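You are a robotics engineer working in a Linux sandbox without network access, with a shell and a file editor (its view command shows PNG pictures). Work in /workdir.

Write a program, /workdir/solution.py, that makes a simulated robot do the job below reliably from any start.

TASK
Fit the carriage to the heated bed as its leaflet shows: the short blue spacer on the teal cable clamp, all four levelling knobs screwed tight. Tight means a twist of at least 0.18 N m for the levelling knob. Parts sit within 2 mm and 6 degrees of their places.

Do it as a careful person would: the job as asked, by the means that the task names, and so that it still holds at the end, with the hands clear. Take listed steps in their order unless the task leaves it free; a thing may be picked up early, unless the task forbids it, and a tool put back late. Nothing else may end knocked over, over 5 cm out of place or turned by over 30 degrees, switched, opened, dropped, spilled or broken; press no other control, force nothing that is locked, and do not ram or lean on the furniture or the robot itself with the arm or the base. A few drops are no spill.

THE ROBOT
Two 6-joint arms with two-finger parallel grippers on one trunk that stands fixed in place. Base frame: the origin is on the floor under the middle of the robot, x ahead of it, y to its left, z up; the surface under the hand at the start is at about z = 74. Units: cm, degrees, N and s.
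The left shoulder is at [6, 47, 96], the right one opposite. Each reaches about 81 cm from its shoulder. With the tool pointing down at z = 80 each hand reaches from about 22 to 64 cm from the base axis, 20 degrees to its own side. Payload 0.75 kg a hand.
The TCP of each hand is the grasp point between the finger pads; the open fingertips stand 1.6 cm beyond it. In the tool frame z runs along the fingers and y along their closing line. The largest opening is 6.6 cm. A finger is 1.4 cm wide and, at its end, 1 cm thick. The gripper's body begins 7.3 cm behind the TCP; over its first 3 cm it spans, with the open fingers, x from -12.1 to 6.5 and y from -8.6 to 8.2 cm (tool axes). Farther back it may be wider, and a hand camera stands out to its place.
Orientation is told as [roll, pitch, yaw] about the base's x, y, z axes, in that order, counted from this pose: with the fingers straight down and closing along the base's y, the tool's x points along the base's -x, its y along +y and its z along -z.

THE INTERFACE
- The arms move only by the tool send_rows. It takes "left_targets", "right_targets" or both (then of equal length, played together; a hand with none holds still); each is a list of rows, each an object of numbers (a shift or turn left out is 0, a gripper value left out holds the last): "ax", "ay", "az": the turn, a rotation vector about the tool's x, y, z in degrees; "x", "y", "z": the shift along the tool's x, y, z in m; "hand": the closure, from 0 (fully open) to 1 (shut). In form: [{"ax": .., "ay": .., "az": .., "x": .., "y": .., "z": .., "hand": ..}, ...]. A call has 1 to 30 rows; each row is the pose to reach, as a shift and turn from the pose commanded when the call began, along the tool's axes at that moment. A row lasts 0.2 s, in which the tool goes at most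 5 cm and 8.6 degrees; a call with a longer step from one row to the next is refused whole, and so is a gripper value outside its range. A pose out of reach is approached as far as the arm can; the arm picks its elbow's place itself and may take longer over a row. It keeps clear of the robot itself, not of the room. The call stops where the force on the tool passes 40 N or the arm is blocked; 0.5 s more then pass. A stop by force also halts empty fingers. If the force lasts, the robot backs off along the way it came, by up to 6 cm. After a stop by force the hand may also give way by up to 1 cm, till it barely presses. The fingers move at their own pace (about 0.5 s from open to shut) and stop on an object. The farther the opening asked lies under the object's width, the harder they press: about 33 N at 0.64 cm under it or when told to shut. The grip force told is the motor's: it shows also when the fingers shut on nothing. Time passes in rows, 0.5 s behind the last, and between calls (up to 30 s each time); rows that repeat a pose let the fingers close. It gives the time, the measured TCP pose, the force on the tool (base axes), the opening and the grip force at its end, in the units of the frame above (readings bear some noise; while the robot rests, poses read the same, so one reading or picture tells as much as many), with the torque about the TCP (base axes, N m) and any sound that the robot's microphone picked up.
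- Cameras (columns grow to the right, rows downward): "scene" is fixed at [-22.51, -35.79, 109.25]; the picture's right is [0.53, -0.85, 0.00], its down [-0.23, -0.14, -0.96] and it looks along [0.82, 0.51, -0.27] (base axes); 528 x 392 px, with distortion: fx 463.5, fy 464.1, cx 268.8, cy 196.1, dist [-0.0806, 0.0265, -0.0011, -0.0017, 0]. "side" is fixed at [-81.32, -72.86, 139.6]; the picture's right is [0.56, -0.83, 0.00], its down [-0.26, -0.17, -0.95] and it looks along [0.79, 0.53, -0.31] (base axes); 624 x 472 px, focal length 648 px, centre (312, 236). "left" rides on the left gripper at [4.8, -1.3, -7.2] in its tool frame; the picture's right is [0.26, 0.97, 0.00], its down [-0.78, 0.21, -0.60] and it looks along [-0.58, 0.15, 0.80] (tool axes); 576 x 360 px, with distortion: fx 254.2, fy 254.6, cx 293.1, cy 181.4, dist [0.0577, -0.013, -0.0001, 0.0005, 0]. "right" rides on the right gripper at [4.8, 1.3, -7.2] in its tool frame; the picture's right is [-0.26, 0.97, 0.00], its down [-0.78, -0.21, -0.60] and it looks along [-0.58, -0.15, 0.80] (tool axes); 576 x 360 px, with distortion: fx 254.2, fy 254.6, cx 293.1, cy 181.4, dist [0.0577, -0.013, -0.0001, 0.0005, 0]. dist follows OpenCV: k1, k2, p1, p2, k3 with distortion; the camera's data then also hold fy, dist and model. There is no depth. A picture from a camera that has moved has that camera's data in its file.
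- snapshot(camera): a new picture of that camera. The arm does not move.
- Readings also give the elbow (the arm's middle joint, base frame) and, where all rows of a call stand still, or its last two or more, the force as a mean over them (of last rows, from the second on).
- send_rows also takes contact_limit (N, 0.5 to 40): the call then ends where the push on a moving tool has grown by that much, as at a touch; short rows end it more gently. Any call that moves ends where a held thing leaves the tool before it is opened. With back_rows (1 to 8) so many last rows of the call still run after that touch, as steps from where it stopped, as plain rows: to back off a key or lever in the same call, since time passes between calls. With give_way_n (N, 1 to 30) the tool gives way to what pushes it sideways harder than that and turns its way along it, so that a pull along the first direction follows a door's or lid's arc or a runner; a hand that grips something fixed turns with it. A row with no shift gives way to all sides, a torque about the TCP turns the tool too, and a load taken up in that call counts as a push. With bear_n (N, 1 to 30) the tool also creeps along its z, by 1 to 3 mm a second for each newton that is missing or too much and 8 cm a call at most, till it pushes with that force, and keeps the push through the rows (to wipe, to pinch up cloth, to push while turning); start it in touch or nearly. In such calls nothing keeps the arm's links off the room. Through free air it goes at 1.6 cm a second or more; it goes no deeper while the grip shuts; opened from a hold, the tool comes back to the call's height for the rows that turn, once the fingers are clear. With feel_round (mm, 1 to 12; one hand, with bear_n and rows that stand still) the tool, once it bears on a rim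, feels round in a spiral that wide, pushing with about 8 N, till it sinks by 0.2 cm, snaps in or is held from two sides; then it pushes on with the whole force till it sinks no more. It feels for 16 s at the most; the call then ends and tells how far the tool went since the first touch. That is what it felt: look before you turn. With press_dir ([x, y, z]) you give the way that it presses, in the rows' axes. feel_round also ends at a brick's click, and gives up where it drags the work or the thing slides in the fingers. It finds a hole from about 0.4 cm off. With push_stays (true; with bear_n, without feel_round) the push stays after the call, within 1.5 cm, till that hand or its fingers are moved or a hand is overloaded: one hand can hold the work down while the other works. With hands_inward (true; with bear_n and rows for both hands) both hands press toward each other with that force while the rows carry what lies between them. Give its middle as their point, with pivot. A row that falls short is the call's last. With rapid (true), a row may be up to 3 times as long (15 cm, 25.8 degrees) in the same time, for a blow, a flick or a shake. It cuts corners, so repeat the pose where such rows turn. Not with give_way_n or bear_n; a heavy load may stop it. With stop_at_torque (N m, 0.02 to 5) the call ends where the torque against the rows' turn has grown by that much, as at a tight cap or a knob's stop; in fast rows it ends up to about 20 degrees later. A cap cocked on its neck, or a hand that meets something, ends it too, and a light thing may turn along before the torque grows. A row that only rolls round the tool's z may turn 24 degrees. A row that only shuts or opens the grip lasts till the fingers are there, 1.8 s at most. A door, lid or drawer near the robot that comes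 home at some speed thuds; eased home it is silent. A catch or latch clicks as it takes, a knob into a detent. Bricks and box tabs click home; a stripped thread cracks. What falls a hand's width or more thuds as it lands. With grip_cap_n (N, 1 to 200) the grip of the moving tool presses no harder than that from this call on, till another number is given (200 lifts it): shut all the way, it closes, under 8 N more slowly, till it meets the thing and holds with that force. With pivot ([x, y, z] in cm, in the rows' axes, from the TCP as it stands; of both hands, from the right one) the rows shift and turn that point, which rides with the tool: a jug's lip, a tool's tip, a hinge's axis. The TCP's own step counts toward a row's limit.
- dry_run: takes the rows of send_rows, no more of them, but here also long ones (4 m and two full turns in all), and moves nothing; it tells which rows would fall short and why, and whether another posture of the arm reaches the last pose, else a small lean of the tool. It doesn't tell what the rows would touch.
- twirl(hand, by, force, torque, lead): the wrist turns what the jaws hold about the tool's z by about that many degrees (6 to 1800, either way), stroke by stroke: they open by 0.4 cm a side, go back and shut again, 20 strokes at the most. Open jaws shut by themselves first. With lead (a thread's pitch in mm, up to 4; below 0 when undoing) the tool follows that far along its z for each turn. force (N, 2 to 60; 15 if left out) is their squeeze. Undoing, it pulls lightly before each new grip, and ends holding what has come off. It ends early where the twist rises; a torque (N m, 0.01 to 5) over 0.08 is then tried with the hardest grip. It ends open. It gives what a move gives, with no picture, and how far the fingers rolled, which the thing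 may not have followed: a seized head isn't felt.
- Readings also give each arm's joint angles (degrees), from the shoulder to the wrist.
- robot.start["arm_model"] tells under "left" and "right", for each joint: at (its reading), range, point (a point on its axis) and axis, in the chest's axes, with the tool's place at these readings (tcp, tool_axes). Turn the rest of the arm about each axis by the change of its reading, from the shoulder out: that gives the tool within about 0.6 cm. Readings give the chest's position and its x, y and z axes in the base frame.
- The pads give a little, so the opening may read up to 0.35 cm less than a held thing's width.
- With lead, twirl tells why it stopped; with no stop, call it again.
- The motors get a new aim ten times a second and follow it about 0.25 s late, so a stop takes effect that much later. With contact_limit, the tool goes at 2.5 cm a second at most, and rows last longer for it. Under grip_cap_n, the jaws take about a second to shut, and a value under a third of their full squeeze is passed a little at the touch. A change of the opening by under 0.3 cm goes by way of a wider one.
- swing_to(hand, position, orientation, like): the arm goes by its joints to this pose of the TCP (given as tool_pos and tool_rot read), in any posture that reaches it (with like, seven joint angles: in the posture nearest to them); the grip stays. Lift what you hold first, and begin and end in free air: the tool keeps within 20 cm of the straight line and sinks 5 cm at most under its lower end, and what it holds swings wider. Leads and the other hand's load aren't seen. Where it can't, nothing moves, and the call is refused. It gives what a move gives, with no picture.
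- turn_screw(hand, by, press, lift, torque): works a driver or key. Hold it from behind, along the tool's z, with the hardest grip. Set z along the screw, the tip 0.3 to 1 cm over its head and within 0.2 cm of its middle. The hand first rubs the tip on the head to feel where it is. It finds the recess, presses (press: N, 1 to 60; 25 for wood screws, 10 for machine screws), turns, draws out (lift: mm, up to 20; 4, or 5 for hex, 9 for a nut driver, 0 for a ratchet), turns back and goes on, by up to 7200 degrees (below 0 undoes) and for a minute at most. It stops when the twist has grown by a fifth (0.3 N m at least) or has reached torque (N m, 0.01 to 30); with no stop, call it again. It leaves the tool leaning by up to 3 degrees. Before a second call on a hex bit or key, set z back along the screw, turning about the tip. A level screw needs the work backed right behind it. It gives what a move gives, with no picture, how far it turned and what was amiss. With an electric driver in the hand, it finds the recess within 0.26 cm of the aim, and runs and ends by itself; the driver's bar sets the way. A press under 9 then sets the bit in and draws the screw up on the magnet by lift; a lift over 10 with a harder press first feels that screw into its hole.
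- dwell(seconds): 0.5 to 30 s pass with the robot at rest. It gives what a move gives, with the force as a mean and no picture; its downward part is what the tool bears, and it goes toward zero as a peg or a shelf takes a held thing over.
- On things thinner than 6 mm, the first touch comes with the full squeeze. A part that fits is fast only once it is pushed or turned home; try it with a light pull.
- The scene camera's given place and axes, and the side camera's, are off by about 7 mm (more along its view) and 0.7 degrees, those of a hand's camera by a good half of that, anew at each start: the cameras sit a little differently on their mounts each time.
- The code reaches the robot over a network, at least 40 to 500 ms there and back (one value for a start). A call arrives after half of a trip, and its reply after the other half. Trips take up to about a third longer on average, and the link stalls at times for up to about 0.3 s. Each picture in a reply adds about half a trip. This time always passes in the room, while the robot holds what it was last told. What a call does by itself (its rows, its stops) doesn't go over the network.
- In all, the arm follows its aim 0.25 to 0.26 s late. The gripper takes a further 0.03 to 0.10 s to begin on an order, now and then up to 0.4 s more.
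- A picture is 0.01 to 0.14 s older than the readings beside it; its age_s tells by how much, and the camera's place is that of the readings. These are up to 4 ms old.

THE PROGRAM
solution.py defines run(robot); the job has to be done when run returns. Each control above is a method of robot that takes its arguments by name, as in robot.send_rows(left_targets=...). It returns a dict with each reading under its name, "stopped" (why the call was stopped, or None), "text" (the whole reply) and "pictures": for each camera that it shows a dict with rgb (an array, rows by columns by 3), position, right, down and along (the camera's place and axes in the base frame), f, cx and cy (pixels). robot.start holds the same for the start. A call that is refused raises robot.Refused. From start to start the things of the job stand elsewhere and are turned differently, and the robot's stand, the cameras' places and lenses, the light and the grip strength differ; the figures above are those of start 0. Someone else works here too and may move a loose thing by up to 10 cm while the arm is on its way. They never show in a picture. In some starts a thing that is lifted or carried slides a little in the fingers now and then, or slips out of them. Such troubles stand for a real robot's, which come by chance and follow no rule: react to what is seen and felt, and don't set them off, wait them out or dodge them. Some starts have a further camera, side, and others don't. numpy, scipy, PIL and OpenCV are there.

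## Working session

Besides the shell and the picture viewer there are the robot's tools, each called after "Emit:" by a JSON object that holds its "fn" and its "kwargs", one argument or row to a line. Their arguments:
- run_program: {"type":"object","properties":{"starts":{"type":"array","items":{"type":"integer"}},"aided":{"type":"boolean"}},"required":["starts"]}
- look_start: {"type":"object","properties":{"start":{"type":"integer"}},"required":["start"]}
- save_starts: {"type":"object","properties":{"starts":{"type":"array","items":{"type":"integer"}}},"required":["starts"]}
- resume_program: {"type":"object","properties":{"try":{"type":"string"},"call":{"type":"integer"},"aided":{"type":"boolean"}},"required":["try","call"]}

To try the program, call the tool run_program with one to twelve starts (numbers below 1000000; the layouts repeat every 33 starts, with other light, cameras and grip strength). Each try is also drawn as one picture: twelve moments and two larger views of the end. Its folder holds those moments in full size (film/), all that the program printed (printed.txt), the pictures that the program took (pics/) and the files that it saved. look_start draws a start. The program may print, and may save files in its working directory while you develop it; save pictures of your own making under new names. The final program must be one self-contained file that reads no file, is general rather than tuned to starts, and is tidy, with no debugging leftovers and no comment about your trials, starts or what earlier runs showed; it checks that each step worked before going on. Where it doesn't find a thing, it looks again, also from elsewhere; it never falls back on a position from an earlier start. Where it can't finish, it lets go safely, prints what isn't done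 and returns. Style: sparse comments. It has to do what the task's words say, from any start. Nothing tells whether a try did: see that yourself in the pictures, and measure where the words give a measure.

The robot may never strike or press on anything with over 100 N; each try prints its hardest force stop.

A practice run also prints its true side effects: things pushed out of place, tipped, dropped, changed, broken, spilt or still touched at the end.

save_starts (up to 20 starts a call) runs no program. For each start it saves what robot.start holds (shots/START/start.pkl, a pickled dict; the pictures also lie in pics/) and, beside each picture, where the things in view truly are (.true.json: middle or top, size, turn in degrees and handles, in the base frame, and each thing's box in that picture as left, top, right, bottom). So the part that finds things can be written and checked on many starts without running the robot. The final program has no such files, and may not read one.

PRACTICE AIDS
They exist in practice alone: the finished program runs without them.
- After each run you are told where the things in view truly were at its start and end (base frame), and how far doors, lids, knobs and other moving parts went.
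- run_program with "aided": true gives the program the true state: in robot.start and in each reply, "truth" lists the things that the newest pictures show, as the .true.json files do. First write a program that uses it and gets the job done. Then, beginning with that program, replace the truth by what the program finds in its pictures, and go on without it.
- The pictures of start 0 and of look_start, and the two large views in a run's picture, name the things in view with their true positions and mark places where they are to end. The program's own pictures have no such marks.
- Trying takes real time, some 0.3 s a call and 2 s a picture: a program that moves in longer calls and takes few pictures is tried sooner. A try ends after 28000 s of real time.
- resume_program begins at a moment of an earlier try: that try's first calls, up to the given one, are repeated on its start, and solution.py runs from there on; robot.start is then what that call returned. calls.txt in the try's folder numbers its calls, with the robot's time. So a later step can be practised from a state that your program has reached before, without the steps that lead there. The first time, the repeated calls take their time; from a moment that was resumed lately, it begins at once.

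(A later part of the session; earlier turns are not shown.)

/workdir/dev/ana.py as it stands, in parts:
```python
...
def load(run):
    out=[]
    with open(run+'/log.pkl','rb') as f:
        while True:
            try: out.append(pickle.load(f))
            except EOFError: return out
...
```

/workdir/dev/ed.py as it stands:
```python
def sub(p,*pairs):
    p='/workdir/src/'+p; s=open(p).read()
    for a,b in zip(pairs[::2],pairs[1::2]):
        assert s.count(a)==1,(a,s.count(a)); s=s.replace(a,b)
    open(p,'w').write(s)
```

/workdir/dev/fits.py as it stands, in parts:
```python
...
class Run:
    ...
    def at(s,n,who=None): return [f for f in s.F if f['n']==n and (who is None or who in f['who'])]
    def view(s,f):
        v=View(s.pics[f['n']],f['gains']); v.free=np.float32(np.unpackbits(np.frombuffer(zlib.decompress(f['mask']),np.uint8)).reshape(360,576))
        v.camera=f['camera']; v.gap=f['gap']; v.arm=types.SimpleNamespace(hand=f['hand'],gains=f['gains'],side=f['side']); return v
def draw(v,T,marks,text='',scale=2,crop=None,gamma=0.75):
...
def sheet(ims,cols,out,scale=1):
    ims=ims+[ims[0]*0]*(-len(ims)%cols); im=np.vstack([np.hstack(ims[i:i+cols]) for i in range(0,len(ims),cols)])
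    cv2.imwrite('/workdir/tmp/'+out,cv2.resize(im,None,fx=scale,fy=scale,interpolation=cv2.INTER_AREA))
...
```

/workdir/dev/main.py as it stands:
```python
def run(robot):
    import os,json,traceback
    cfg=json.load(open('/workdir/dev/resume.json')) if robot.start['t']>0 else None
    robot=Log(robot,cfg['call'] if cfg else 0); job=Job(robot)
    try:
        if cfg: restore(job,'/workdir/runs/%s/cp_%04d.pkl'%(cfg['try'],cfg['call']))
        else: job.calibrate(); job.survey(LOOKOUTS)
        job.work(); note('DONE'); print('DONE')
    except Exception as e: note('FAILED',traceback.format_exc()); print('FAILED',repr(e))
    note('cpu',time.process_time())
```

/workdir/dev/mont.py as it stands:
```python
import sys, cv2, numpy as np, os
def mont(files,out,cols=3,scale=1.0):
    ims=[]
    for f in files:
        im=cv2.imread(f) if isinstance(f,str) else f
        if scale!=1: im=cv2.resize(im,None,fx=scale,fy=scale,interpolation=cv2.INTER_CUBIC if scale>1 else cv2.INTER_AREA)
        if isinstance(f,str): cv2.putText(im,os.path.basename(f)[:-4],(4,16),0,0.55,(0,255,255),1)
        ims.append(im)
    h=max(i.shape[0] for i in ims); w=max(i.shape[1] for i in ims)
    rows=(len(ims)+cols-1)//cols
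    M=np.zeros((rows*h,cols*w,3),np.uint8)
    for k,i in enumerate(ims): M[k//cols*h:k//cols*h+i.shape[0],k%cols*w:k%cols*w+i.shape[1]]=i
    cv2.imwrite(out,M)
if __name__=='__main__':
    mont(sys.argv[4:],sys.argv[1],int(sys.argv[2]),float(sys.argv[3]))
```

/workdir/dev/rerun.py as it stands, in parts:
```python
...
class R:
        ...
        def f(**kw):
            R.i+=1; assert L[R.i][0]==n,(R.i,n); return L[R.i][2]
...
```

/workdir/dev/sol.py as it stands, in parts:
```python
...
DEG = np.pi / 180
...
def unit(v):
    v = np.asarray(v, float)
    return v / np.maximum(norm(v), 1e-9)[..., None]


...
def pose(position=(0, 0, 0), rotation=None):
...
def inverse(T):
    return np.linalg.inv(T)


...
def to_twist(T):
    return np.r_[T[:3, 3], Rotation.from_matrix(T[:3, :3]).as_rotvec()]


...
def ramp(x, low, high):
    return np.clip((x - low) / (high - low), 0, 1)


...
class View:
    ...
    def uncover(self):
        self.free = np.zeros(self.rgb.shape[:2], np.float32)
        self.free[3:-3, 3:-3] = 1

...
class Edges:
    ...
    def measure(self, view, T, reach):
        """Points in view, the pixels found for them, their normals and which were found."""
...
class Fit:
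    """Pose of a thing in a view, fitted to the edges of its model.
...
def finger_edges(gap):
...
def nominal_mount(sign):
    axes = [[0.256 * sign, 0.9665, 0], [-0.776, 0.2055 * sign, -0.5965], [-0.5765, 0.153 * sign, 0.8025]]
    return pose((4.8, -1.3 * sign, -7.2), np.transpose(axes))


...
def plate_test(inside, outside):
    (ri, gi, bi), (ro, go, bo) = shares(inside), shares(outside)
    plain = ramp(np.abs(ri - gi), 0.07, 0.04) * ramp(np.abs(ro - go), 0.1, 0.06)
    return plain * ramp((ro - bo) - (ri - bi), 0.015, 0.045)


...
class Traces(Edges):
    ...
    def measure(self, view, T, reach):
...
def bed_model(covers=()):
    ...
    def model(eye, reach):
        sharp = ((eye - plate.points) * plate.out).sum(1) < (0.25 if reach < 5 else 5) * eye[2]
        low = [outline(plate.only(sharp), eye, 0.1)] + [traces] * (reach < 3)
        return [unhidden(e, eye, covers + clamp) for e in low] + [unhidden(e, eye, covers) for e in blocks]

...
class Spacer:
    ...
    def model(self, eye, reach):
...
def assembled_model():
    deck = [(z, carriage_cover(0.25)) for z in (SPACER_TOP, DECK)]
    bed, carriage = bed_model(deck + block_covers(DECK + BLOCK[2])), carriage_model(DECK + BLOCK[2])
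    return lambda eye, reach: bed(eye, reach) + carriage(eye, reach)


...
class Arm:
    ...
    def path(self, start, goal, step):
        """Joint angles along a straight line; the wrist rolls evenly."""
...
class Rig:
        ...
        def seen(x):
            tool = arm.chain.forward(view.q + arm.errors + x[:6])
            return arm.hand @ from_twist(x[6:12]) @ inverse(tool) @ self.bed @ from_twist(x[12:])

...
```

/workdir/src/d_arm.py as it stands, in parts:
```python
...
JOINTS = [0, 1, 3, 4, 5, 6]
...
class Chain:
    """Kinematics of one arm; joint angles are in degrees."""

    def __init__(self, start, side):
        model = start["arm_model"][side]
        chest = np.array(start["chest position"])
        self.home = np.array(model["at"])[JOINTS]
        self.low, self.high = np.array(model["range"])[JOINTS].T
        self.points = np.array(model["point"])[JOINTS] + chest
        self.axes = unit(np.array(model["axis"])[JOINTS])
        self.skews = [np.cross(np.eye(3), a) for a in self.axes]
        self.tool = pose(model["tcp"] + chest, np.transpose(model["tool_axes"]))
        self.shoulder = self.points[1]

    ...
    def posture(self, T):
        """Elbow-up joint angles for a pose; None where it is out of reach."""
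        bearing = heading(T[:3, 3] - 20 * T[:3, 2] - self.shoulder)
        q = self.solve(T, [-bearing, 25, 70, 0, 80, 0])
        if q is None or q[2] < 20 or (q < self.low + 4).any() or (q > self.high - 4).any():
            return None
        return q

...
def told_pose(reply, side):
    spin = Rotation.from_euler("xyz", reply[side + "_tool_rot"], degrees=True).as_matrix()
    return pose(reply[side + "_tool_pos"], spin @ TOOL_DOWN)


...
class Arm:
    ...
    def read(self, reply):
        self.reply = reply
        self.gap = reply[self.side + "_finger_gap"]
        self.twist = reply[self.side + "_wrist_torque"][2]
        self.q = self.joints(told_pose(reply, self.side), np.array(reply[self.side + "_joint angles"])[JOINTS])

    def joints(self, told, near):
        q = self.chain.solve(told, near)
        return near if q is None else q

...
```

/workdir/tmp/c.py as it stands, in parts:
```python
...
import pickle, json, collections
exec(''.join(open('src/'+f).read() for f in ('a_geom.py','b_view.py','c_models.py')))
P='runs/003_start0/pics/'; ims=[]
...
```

```bash
cd /workdir && cat dev/ana.py | head -30; python3 - <<'E'
import sys; sys.path.insert(0,'dev')
from ana import load
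L=load('runs/020_start25')
for i in list(range(519,533))+[652,653]:
    if i>=len(L): break
    n,kw,r=L[i]
    rows=kw.get('right_targets') or kw.get('left_targets') or []
    print(i,n,len(rows),rows[-1]['az'] if rows else '',r['right_joint angles'] if 'right_joint angles' in r else '',r.get('right_tool_rot'),r.get('stopped'), [x for x in r['text'].split('\n') if not x.startswith(('left_','right_','chest','t:'))][:3])
E
```

```text
import numpy as np, cv2, pickle, sys
from scipy.spatial.transform import Rotation as Rot
np.set_printoptions(suppress=True,precision=2,linewidth=200)
sys.path.insert(0,'/workdir/dev')
from mont import mont
R0=np.diag([-1.,1.,-1.])
def rpy2R(r): return Rot.from_euler('xyz',r,degrees=True).as_matrix()@R0
def R2rpy(R): return Rot.from_matrix(R@R0).as_euler('xyz',degrees=True)
def load(run):
    out=[]
    with open(run+'/log.pkl','rb') as f:
        while True:
            try: out.append(pickle.load(f))
            except EOFError: return out
def shots(run):
    last=None; out=[]
    for i,(n,kw,r) in enumerate(load(run)):
        if 'left_tool_pos' in r: last=r
        if n=='snapshot':
            c=kw['camera']; out.append(dict(i=i,cam=c,pic=r['pictures'][c],read=last,truth=r.get('truth')))
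    return out
def camT(p):
    T=np.eye(4); R=np.c_[p['right'],p['down'],p['along']]; u,_,v=np.linalg.svd(R); T[:3,:3]=u@v; T[:3,3]=p['position']; return T
def proj(p,T,X):
    Y=(np.asarray(X,float)-T[:3,3])@T[:3,:3]
    x=Y[...,0]/Y[...,2]; y=Y[...,1]/Y[...,2]; k1,k2,p1,p2,k3=p.get('dist',np.zeros(5)); r=x*x+y*y; g=1+r*(k1+r*(k2+r*k3))
    return np.stack([p['f']*(x*g+2*p1*x*y+p2*(r+2*x*x))+p['cx'],p.get('fy',p['f'])*(y*g+p1*(r+2*y*y)+2*p2*x*y)+p['cy']],-1)
def ray(p,T,uv):
    K=np.array([[p['f'],0,p['cx']],[0,p.get('fy',p['f']),p['cy']],[0,0,1]])
    n=cv2.undistortPoints(np.asarray(uv,float).reshape(-1,1,2),K,np.asarray(p.get('dist',np.zeros(5)),float)).reshape(-1,2)
519 send_rows 20 -132.47344794945826 [55.3, 46.8, 0.0, 62.2, 0.7, 72.1, -48.4] [1.2, 0.2, 103.5] None ["right joints allow a turn about the tool's z of: [220.0, -120.0]"]
520 send_rows 14 -76.53977189068311 [53.9, 41.8, 0.0, 72.7, 0.8, 66.1, -126.7] [0.1, -1.0, -179.7] None ["right joints allow a turn about the tool's z of: [300.0, -40.0]"]
521 snapshot 0   None None ['taken']
522 send_rows 13 0.3228996701356549 [54.0, 43.4, 0.0, 72.6, 1.0, 64.6, -126.5] [0.0, -1.2, -180.0] None ["right joints allow a turn about the tool's z of: [300.0, -40.0]"]
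523 snapshot 0   None None ['taken']
524 send_rows 8 0.030895587551519835 [53.9, 44.0, 0.0, 73.0, 0.8, 63.3, -126.5] [-0.1, -0.9, 180.0] None ["right joints allow a turn about the tool's z of: [300.0, -40.0]"]
525 snapshot 0   None None ['taken']
526 send_rows 2 -0.057023890490329215 [53.9, 44.0, 0.0, 73.0, 0.9, 63.4, -126.5] [-0.2, -0.9, 180.0] None ["right joints allow a turn about the tool's z of: [300.0, -40.0]"]
527 send_rows 3 36.12530702575535 [54.0, 44.0, 0.0, 73.0, 0.7, 63.4, -91.3] [0.4, -0.7, 144.9] None ["right joints allow a turn about the tool's z of: [260.0, -80.0]"]
528 send_rows 5 72.25414885263287 [54.0, 44.0, 0.0, 73.0, 0.8, 63.4, -18.9] [0.8, 0.1, 72.5] None ["right joints allow a turn about the tool's z of: [190.0, -150.0]"]
529 send_rows 8 144.48614211016016 [53.9, 44.0, 0.0, 73.0, 1.0, 63.4, 125.3] [-0.9, 0.4, -71.9] None ["right joints allow a turn about the tool's z of: [50.0, -300.0]"]
530 send_rows 14 288.946258267639 [53.9, 44.0, 0.0, 73.1, 0.9, 63.2, 174.8] [-0.8, -0.3, -121.4] None ['right hand out of reach, approached as far as the arm can: row 4 (row 4: joint 6 at its end (1 is at the shoulder); short by 0.2 cm and 17.0 degrees)', "right joints allow a turn about the tool's z of: [0.0, -350.0]"]
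531 send_rows 11 217.88838275463394 [53.7, 44.0, 0.0, 73.1, 1.5, 63.3, 174.9] [-1.3, -0.3, -121.9] None ['right hand out of reach, approached as far as the arm can: row 2 (row 2: joint 6 at its end (1 is at the shoulder); short by 0.1 cm and 21.0 degrees)', "right joints allow a turn about the tool's z of: [0.0, -350.0]"]
532 send_rows 5 75.82883536579722 [53.6, 44.0, 0.0, 73.2, 1.8, 63.0, 175.1] [-1.6, -0.2, -122.4] None ['right hand out of reach, approached as far as the arm can: row 2 (row 2: joint 6 at its end (1 is at the shoulder); short by 0.1 cm and 18.0 degrees)', "right joints allow a turn about the tool's z of: [0.0, -350.0]"]
652 send_rows 2 5.0 [30.7, 34.7, 0.0, 108.1, 72.4, 41.8, 175.5] [-40.2, -20.5, 163.8] None ["right joints allow a turn about the tool's z of: [0.0, -350.0]", 'stops so far: 1, the hardest at 40 N']
653 send_rows 2 5.0 [30.6, 34.7, 0.0, 108.3, 73.0, 41.8, 175.5] [-40.3, -20.8, 163.3] None ['right hand out of reach, approached as far as the arm can: row 2 (row 2: joint 6 at its end (1 is at the shoulder); short by 0.1 cm and 4.0 degrees)', "right joints allow a turn about the tool's z of: [0.0, -350.0]", 'stops so far: 1, the hardest at 40 N']
```

```bash
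cd /workdir && python3 - <<'E'
import pickle,numpy as np
np.set_printoptions(suppress=True,precision=2,linewidth=200)
s=pickle.load(open('shots/0/start.pkl','rb'))
for side in('left','right'):
    m=s['arm_model'][side]; print(side); print(np.c_[m['at'],m['range'],m['point'],m['axis']])
E
cat dev/ed.py dev/build.py dev/rerun.py; python3 - <<'E'
import sys; sys.path.insert(0,'/workdir/dev')
from fits import *
for name in ['020_start%d'%k for k in (0,1,2,7,10,25)]:
    R=Run(name)
    bad=[(f['n'],f['hits'],round(f['share'],2)) for f in R.F if 'refine' in f['who'] and 'sight' in f['who'] and 'locate' not in f['who'] and (f['hits']<32 or f['share']<.7)]
    print(name,len(R.pics),bad)
E
```

```text
left
[[  33.51 -175.    175.      6.     47.     -4.81    0.      0.     -1.  ]
 [  -3.85 -104.     70.      6.     47.      0.      0.55    0.83    0.  ]
 [   0.      0.      0.      6.     47.      0.      0.      0.      0.  ]
 [  91.75    2.    178.      9.27   44.83   30.33    0.55    0.83    0.  ]
 [   0.11 -175.    175.     25.94   33.8    31.07   -0.83    0.55   -0.04]
 [  92.65 -105.    126.     34.27   28.28   31.44    0.55    0.83   -0.  ]
 [  33.44 -175.    175.     34.17   28.32   20.96    0.01   -0.      1.  ]]
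right
[[  54.69 -175.    175.      6.    -47.     -4.8     0.      0.      1.  ]
 [  30.11 -104.     70.      6.    -47.      0.     -0.82    0.58    0.  ]
 [   0.      0.      0.      6.    -47.      0.      0.      0.      0.  ]
 [  60.37    2.    178.     17.68  -30.51   22.96   -0.82    0.58    0.  ]
 [   0.07 -175.    175.     29.23  -14.19   22.79    0.58    0.82   -0.01]
 [  90.35 -105.    126.     35.01   -6.03   22.71   -0.82    0.58    0.  ]
 [  54.52 -175.    175.     34.91   -6.15   12.24   -0.01   -0.01   -1.  ]]
def sub(p,*pairs):
    p='/workdir/src/'+p; s=open(p).read()
    for a,b in zip(pairs[::2],pairs[1::2]):
        assert s.count(a)==1,(a,s.count(a)); s=s.replace(a,b)
    open(p,'w').write(s)
import sys,glob,os,re
os.chdir('/workdir')
final='--final' in sys.argv
text=''.join(open(f).read() for f in sorted(glob.glob('src/*.py')))
open('dev/sol.py','w').write(text+'\n\n'+open('dev/note.py').read())
if final:
    text=''.join(l for l in text.splitlines(True) if not l.rstrip().endswith('#D'))
else:
    for f in ['dev/note.py']+sys.argv[1:]:
        text+='\n\n'+open(f).read()
open('solution.py','w').write(text)
compile(text,'solution.py','exec'); print(len(text.split('\n')),'lines')
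import sys,os,pickle,tempfile,shutil
sys.path.insert(0,'/workdir/dev')
from ana import load
run='/workdir/runs/'+sys.argv[1]; L=load(run); src=open(run+'/solution.py').read()
note=open('/workdir/dev/note.py').read()
src=src.replace('    def __getattr__(s,n):\n','    def __getattr__(s,n):\n        if n=="fits": raise AttributeError(n)\n')+'\n'+note[note.index('def spy'):]
class R:
    Refused=Exception; start=L[0][2]; i=0
    def __getattr__(s,n):
        def f(**kw):
            R.i+=1; assert L[R.i][0]==n,(R.i,n); return L[R.i][2]
        return f
d=tempfile.mkdtemp(); os.chdir(d); g={'__name__':'x'}; exec(compile(src,'old','exec'),g)
g['Log'].put=lambda s,n,kw,r: (setattr(s,'t',r.get('t',s.t)))
g['run'](R()); print(R.i,len(L)); shutil.move(d+'/fits.pkl',run+'/fits.pkl'); shutil.rmtree(d)
020_start0 129 []
020_start1 183 [(310, 64, 0.65), (317, 8, 0.1), (317, 26, 0.31), (361, 41, 0.4), (471, 7, 0.09), (473, 17, 0.21), (475, 29, 0.36), (479, 14, 0.16)]
020_start2 120 [(265, 37, 0.67), (271, 20, 0.43), (274, 33, 0.53), (290, 48, 0.68), (290, 48, 0.7)]
020_start7 42 [(115, 0, 0.0), (115, 0, 0.0)]
020_start10 173 [(86, 49, 0.62), (86, 46, 0.57), (176, 30, 0.53), (176, 33, 0.69), (212, 31, 0.54), (212, 31, 0.69), (247, 27, 0.47), (247, 33, 0.67), (282, 31, 0.55), (282, 32, 0.67), (317, 30, 0.53), (317, 34, 0.69), (352, 38, 0.58), (354, 36, 0.58), (379, 60, 0.65), (379, 58, 0.63), (410, 53, 0.65), (410, 46, 0.56), (441, 53, 0.62), (441, 47, 0.55), (472, 57, 0.66), (472, 54, 0.62), (504, 43, 0.49), (504, 49, 0.57), (535, 53, 0.63), (535, 55, 0.65)]
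020_start25 156 [(64, 31, 0.94), (64, 31, 0.94), (296, 101, 0.66), (296, 102, 0.67), (393, 6, 0.09), (397, 20, 0.3)]
```

```bash
cd /workdir && python3 - <<'E'
import sys; sys.path.insert(0,'dev')
from ed import sub
sub('d_arm.py','''    """Kinematics of one arm; joint angles are in degrees."""
''','''    """Kinematics of one arm; joint angles are in degrees, counted as on the left arm."""
''','''        self.home = np.array(model["at"])[JOINTS]
        self.low, self.high = np.array(model["range"])[JOINTS].T
''','''        self.signs = np.ones(6) if side == "left" else np.array([-1, 1, 1, -1, 1, -1])
        self.home = np.array(model["at"])[JOINTS] * self.signs
        self.low, self.high = np.sort(np.array(model["range"])[JOINTS].T * self.signs, 0)
''','''unit(np.array(model["axis"])[JOINTS])''','''unit(np.array(model["axis"])[JOINTS]) * self.signs[:, None]''',
'''        """Elbow-up joint angles for a pose; None where it is out of reach."""''','''        """Joint angles for a pose, with elbow and wrist well bent; None where it is out of reach."""''',
'''if q is None or q[2] < 20 or (q''','''if q is None or q[2] < 20 or q[4] < 18 or (q''',
'''        self.q = self.joints(told_pose(reply, self.side), np.array(reply[self.side + "_joint angles"])[JOINTS])''',
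'''        angles = np.array(reply[self.side + "_joint angles"])[JOINTS] * self.chain.signs
        self.q = self.joints(told_pose(reply, self.side), angles)''')
E
python3 dev/build.py dev/main.py; python3 dev/fits.py refine 020_start10:86,176,352,379,504 020_start2:271
```

```text
1880 lines
```

View /workdir/tmp/fits.png

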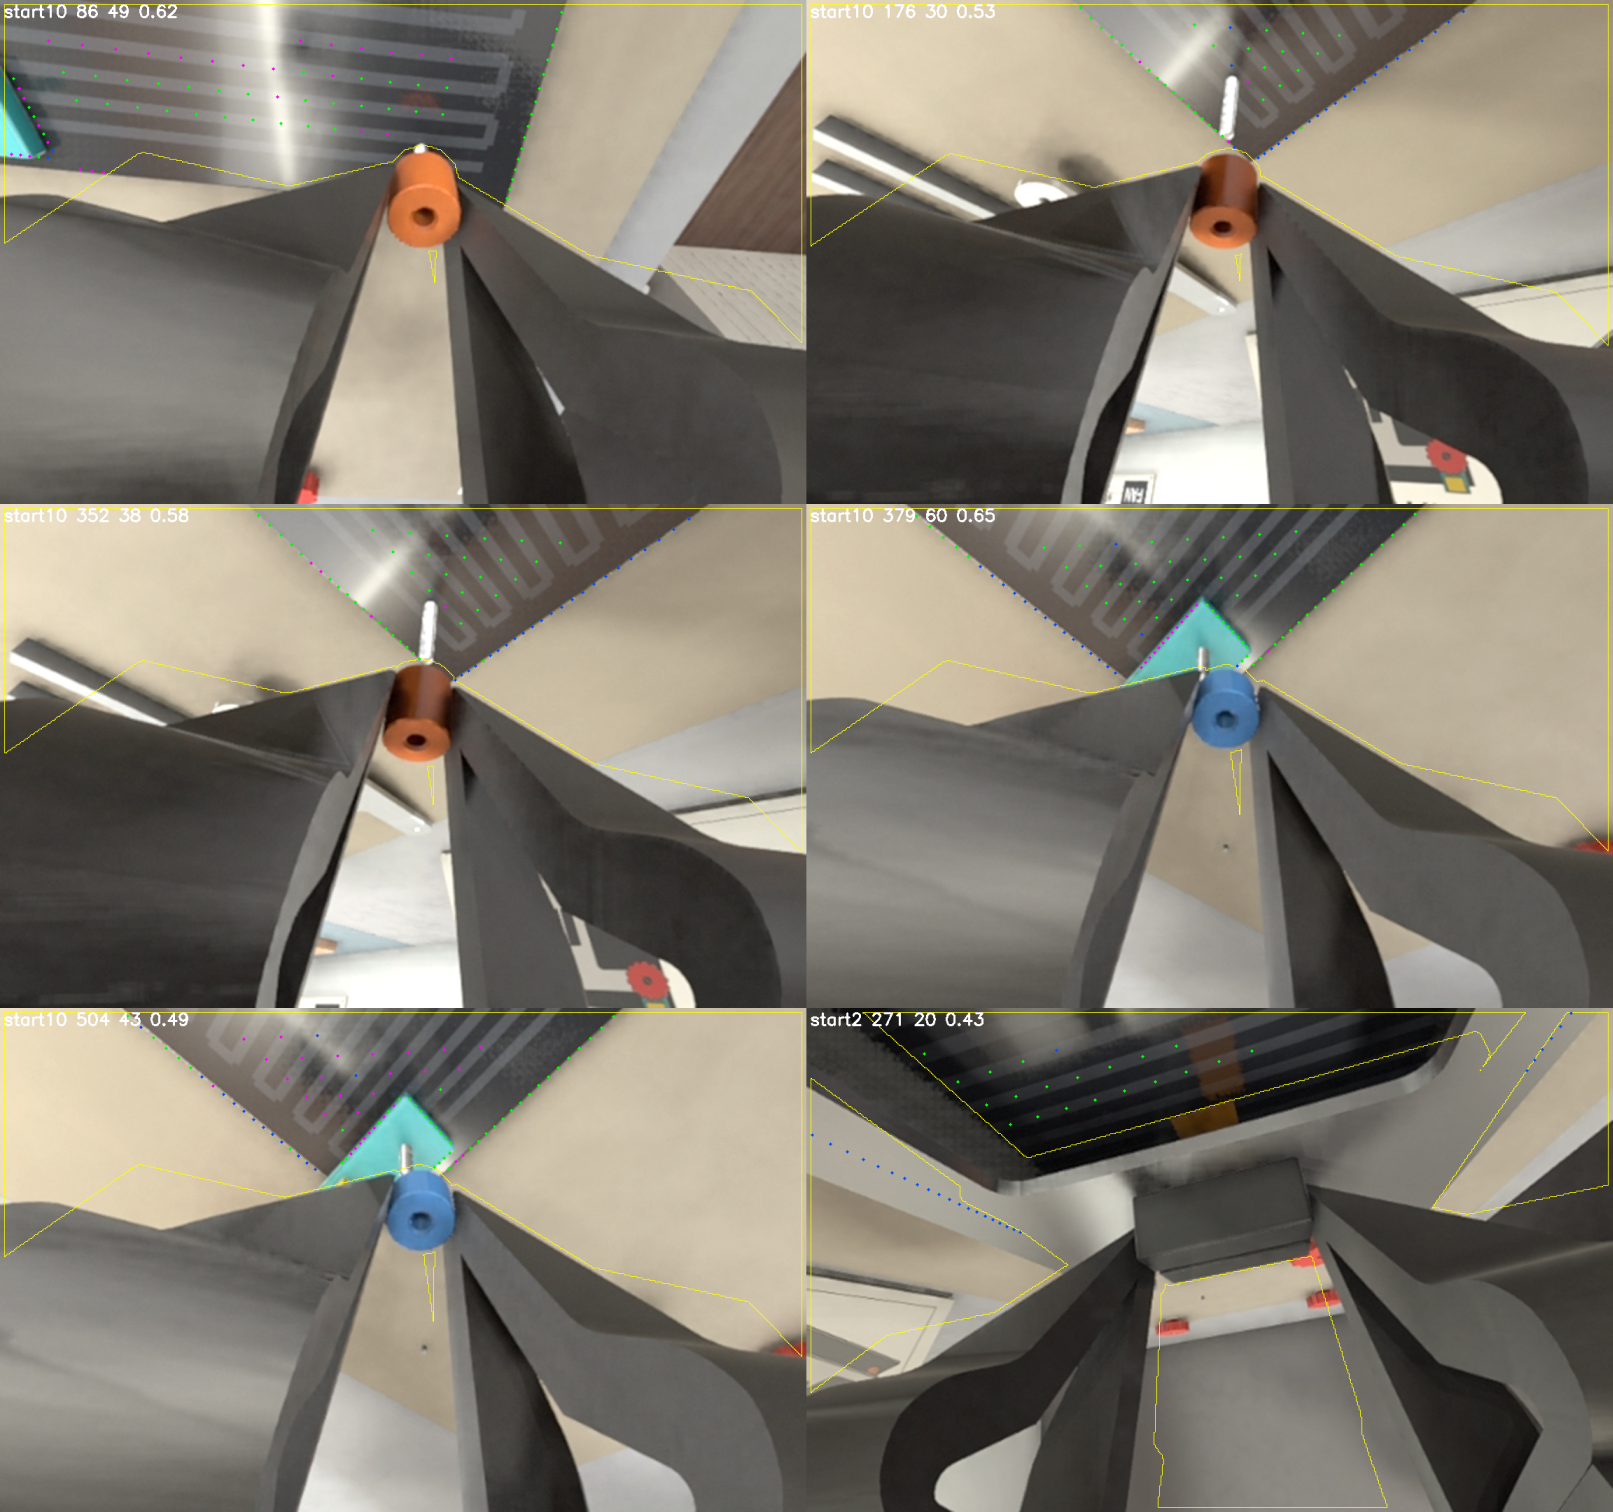

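```bash
cd /workdir && cat > dev/reg.py <<'E'
"""re-run logged bed fits with the present code"""
import sys; sys.path.insert(0,'/workdir/dev')
from fits import *
import sol
def cases(names,who='refine'):
    for name in names:
        R=Run(name); seen=set()
        for f in R.F:
            if who in f['who'] and 'locate' not in f['who'] and 'relearn' not in f['who'] and f['n'] not in seen:
                seen.add(f['n']); yield R,f
if __name__=='__main__':
    M={0:bed_model(),1:assembled_model()}; rows=[]; ims=[]
    for R,f in cases(sys.argv[1:]):
        if 'sight' not in f['who']: continue
        v=R.view(f); a='assembled' in f['name']
        g=Fit(v,f['frame'],M[a],f['guess'],f['doubt'],f['reaches'])
        found=int(g.marks[3].sum())
        rows.append((f['hits'],f['share'],g.hits,g.share,g.hits/max(found,1),a))
        if g.share<0.8 or g.hits<32:
            print(R.name,f['n'],int(a),f['hits'],'%.2f'%f['share'],'->',g.hits,'%.2f'%g.share,'%.2f'%rows[-1][4],(g.pose[:3,3]-f['pose'][:3,3]).round(2))
    rows=np.array(rows)
    for a in (0,1): print(a,(rows[:,5]==a).sum(),rows[rows[:,5]==a].mean(0))
E
python3 - <<'E'
import sys; sys.path.insert(0,'dev')
from ed import sub
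sub('c_models.py','''    plain = ramp(np.abs(ri - gi), 0.07, 0.04) * ramp(np.abs(ro - go), 0.1, 0.06)
    return plain * ramp((ro - bo) - (ri - bi), 0.015, 0.045)
''','''    plain = ramp(np.abs(ri - gi), 0.14, 0.1) * ramp(np.abs(ro - go), 0.1, 0.06)
    board = ramp(ro - bo, 0.04, 0.06) * ramp(outside.sum(-1) / (inside.sum(-1) + 30), 1.15, 1.4)
    return plain * np.maximum(ramp((ro - bo) - (ri - bi), 0.015, 0.045), board)
''')
E
python3 dev/build.py dev/main.py; python3 dev/reg.py 020_start{0,1,2,10,25}
```

```text
1881 lines
020_start0 186 0 92 0.70 -> 92 0.70 0.81 [0. 0. 0.]
020_start1 303 1 109 0.78 -> 109 0.78 0.90 [0. 0. 0.]
020_start1 305 1 84 0.79 -> 84 0.79 0.95 [0. 0. 0.]
020_start1 307 1 78 0.78 -> 78 0.78 0.97 [0. 0. 0.]
020_start1 310 1 64 0.65 -> 64 0.65 0.89 [0. 0. 0.]
020_start1 317 1 8 0.10 -> 8 0.10 0.25 [0. 0. 0.]
020_start1 361 1 41 0.40 -> 41 0.40 0.41 [0. 0. 0.]
020_start1 367 1 66 0.79 -> 66 0.79 0.85 [0. 0. 0.]
020_start1 434 1 112 0.73 -> 112 0.73 0.88 [0. 0. 0.]
020_start1 436 1 100 0.74 -> 100 0.74 0.89 [0. 0. 0.]
020_start1 438 1 106 0.76 -> 106 0.76 0.92 [0. 0. 0.]
020_start1 471 1 7 0.09 -> 7 0.09 0.37 [0. 0. 0.]
020_start1 473 1 17 0.21 -> 17 0.21 0.89 [0. 0. 0.]
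020_start1 475 1 29 0.36 -> 32 0.40 0.71 [ 0. -0.  0.]
020_start1 479 1 14 0.16 -> 15 0.17 0.28 [ 0.   -0.02 -0.01]
020_start1 481 1 71 0.78 -> 72 0.78 0.86 [ 0. -0.  0.]
020_start2 263 0 40 0.78 -> 40 0.78 0.98 [0. 0. 0.]
020_start2 265 0 37 0.67 -> 37 0.67 0.90 [0. 0. 0.]
020_start2 267 0 53 0.79 -> 53 0.79 1.00 [0. 0. 0.]
020_start2 269 0 46 0.79 -> 46 0.79 0.96 [ 0. -0. -0.]
020_start2 271 0 20 0.43 -> 20 0.43 1.00 [0. 0. 0.]
020_start2 274 0 33 0.53 -> 33 0.53 0.89 [0. 0. 0.]
020_start2 290 0 48 0.68 -> 48 0.68 0.96 [0. 0. 0.]
020_start10 86 0 49 0.62 -> 49 0.62 0.64 [0. 0. 0.]
020_start10 354 0 36 0.58 -> 36 0.58 0.97 [0. 0. 0.]
020_start25 64 0 31 0.94 -> 31 0.94 0.97 [0. 0. 0.]
020_start25 294 1 129 0.74 -> 129 0.74 0.81 [0. 0. 0.]
020_start25 296 1 101 0.66 -> 101 0.66 0.74 [0. 0. 0.]
020_start25 393 1 6 0.09 -> 6 0.09 0.19 [0. 0. 0.]
020_start25 397 1 20 0.30 -> 20 0.30 1.00 [0. 0. 0.]
020_start25 497 1 98 0.78 -> 98 0.78 0.87 [0. 0. 0.]
020_start25 499 1 89 0.77 -> 89 0.77 0.83 [0. 0. 0.]
020_start25 523 1 118 0.75 -> 120 0.76 0.89 [-0. -0.  0.]
020_start25 525 1 97 0.73 -> 101 0.76 0.90 [ 0.  0. -0.]
0 158 [92.34  0.89 94.24  0.91  0.96  0.  ]
1 81 [71.84  0.8  72.31  0.81  0.88  1.  ]
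```

```bash
cd /workdir && python3 dev/fits.py refine 020_start0:186 020_start1:303,310,361,473 020_start25:296
```

```text
(no output)
```

View /workdir/tmp/fits.png

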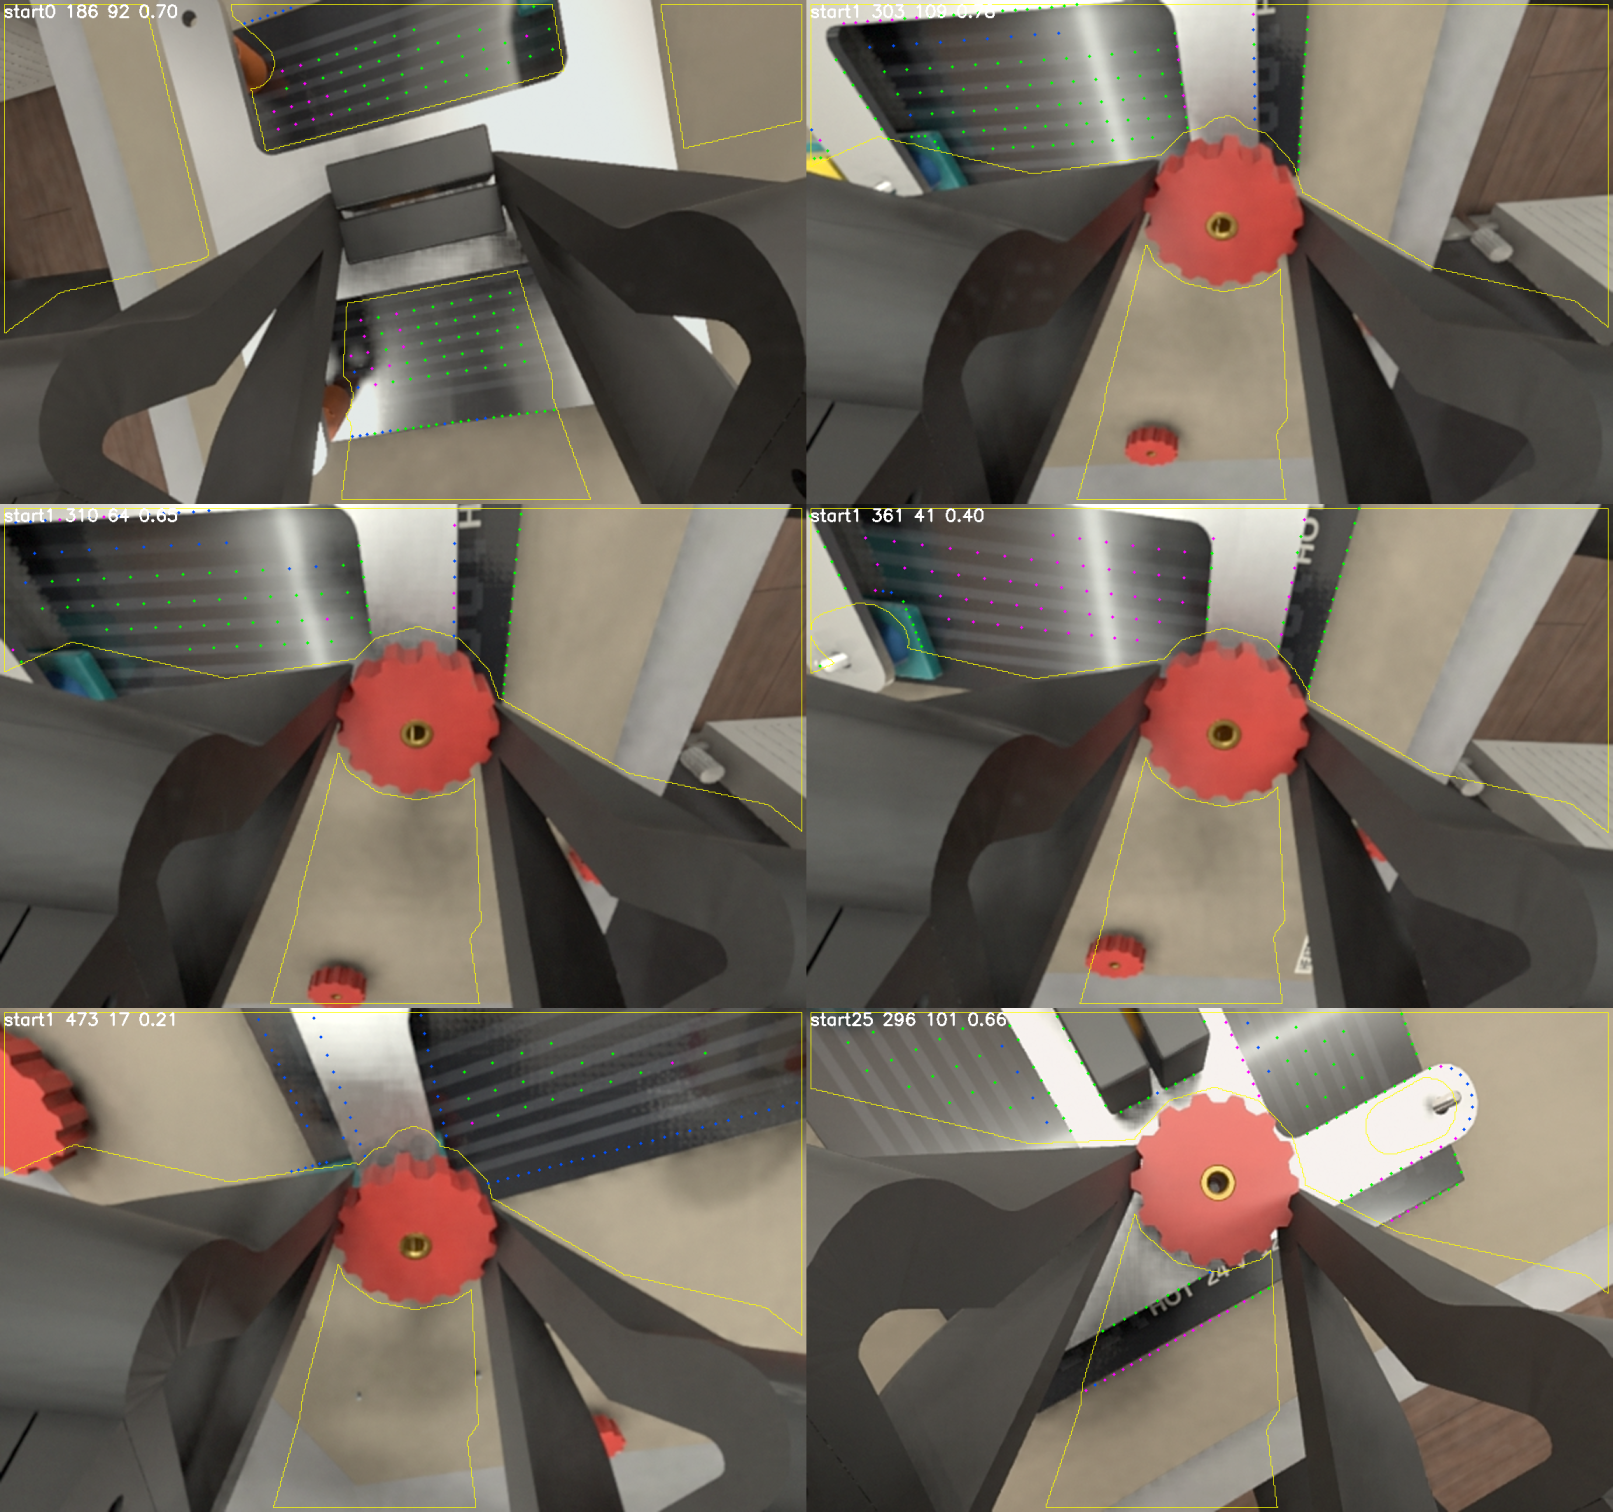

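```bash
cd /workdir && python3 - <<'E'
import sys; sys.path.insert(0,'/workdir/dev')
from fits import *
for name in ['020_start%d'%k for k in (0,1,2,7,10,25)]:
    R=Run(name); d={}
    for f in R.F:
        if 'refit_held' in f['who'] and f['reaches'][-1]==2: d[f['n']]=max(d.get(f['n'],(0,)),(round(f['share'],2),f['name'][:5],f['side'][0]))
    print(name,len(d),[(n,)+v for n,v in d.items() if v[0]<.62])
E
python3 dev/fits.py refit_held 020_start1:108,127,192 020_start2:263,271,290
```

```text
020_start0 51 []
020_start1 77 [(108, 0.21, 'tall ', 'r'), (127, 0.2, 'tall ', 'r'), (146, 0.22, 'tall ', 'r'), (165, 0.38, 'tall ', 'r'), (192, 0.43, 'tall ', 'r')]
020_start2 50 [(241, 0.53, 'short', 'l'), (259, 0.53, 'carri', 'r')]
020_start7 15 [(61, 0.52, 'tall ', 'l')]
020_start10 49 [(130, 0.61, 'tall ', 'l')]
020_start25 73 []
```

View /workdir/tmp/fits.png

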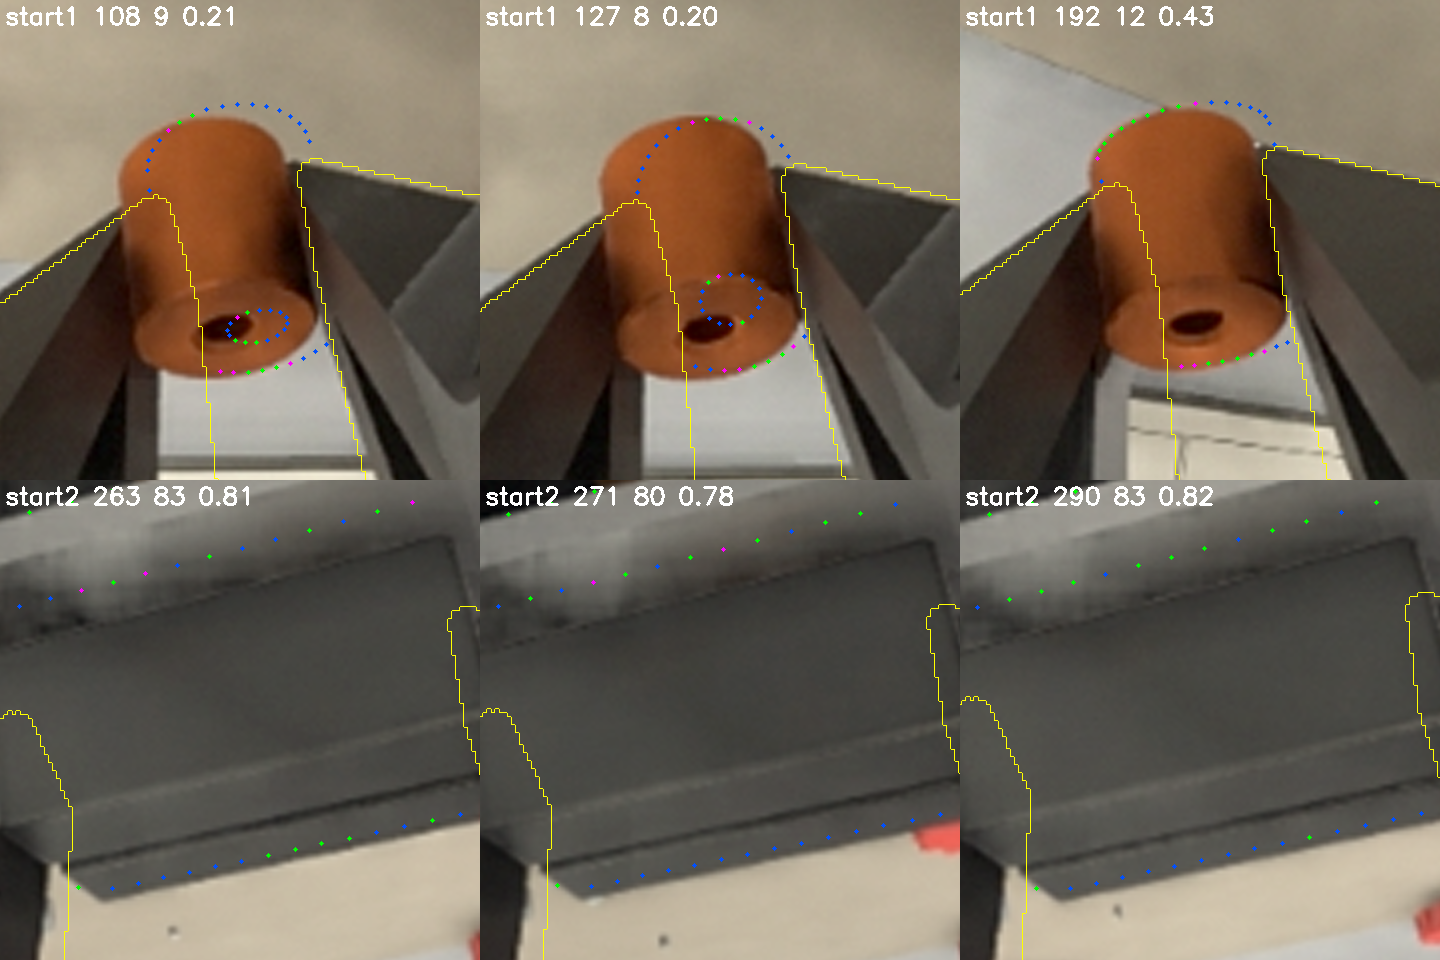

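```bash
cd /workdir && python3 - <<'E'
import sys; sys.path.insert(0,'/workdir/dev')
from fits import *
ims=[]
for name in ['020_start%d'%k for k in (0,1,2,7,10,25)]:
    R=Run(name)
    for f in R.F:
        if 'fit_fingers' in f['who']:
            last=[g for g in R.F if g['side']==f['side']][-1]
            nom=inverse(nominal_mount(1 if f['side']=='left' else -1))
            sc=np.r_[1,1,1,[1/DEG]*3]
            print(name,f['n'],f['side'],f['gap'],f['hits'],round(f['share'],2),to_twist(inverse(nom)@f['pose'])*sc,to_twist(inverse(f['pose'])@last['hand'])*sc)
            if name.endswith('start1'): ims.append(draw(R.view(f),f['frame']@f['pose'],f['marks'],'%s %d'%(name,f['n'])))
R=Run('020_start1')
for n in (108,):
    f=R.at(n,'refit_held')[0]; v=R.view(f); v.gap=f['gap']; print(f['gap'])
    e=finger_edges(f['gap']); m=v.free.copy(); v.uncover(); mk=e.measure(v,f['hand'],2); v.free=m
    ims.append(draw(v,f['hand'],mk,'108'))
f=R.at(104)[0] if R.at(104) else R.at(103)[0]
ims.append(draw(R.view(f),f['frame']@f['pose'],f['marks'],'hover'))
sheet(ims,2,'fits.png',.7)
E
```

```text
020_start0 3 left 6.6 62 1.0 [ 0.32 -0.31  0.33 -0.19  0.15  0.11] [-0.    0.   -0.01  0.13  0.35  0.06]
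020_start0 13 right 6.61 60 0.97 [0.11 0.25 0.17 0.2  0.18 0.08] [-0.01 -0.01  0.   -0.17  0.38 -0.09]
020_start1 3 left 6.59 61 0.98 [ 0.09  0.05  0.05 -0.39  0.08  0.27] [-0.01  0.01 -0.01  0.18  0.07  0.1 ]
020_start1 13 right 6.6 53 0.85 [ 0.11  0.84 -0.46 -0.23  0.04  0.74] [-0.23 -0.24  0.27  0.56  0.06 -0.22]
020_start2 3 left 6.61 58 0.94 [ 0.23  0.17  0.21 -0.26  0.16  0.06] [ 0.    0.01 -0.02  0.56  0.59  0.26]
020_start2 13 right 6.58 50 0.81 [-0.47  0.23 -0.04  0.01 -0.05  0.09] [-0.03 -0.03  0.01 -0.21  0.03 -0.17]
020_start7 3 left 6.63 61 0.98 [-0.47 -0.02  0.72 -0.23 -0.11  0.09] [ 0.    0.01 -0.01  0.36 -0.05  0.2 ]
020_start7 13 right 6.61 61 0.98 [-0.07  0.16  0.17  0.2   0.15  0.03] [-0.01 -0.01  0.01 -0.17  0.4  -0.09]
020_start10 3 left 6.6 59 0.95 [ 0.47 -0.04 -0.58 -0.2   0.01 -0.04] [-0.02  0.01 -0.02  0.43  0.04  0.22]
020_start10 13 right 6.63 49 0.79 [ 0.4  -0.16 -0.82 -0.31 -0.03  0.86] [-0.02 -0.02  0.03  0.38  0.03  0.14]
020_start25 3 left 6.62 62 1.0 [ 0.59 -0.41 -0.04 -0.09  0.08 -0.22] [ 0.02  0.03 -0.02  0.43  0.1   0.21]
020_start25 13 right 6.57 56 0.9 [-0.62 -0.22  0.45  0.29  0.01 -0.14] [-0.03 -0.05  0.02 -0.08  0.06 -0.1 ]
1.43
```

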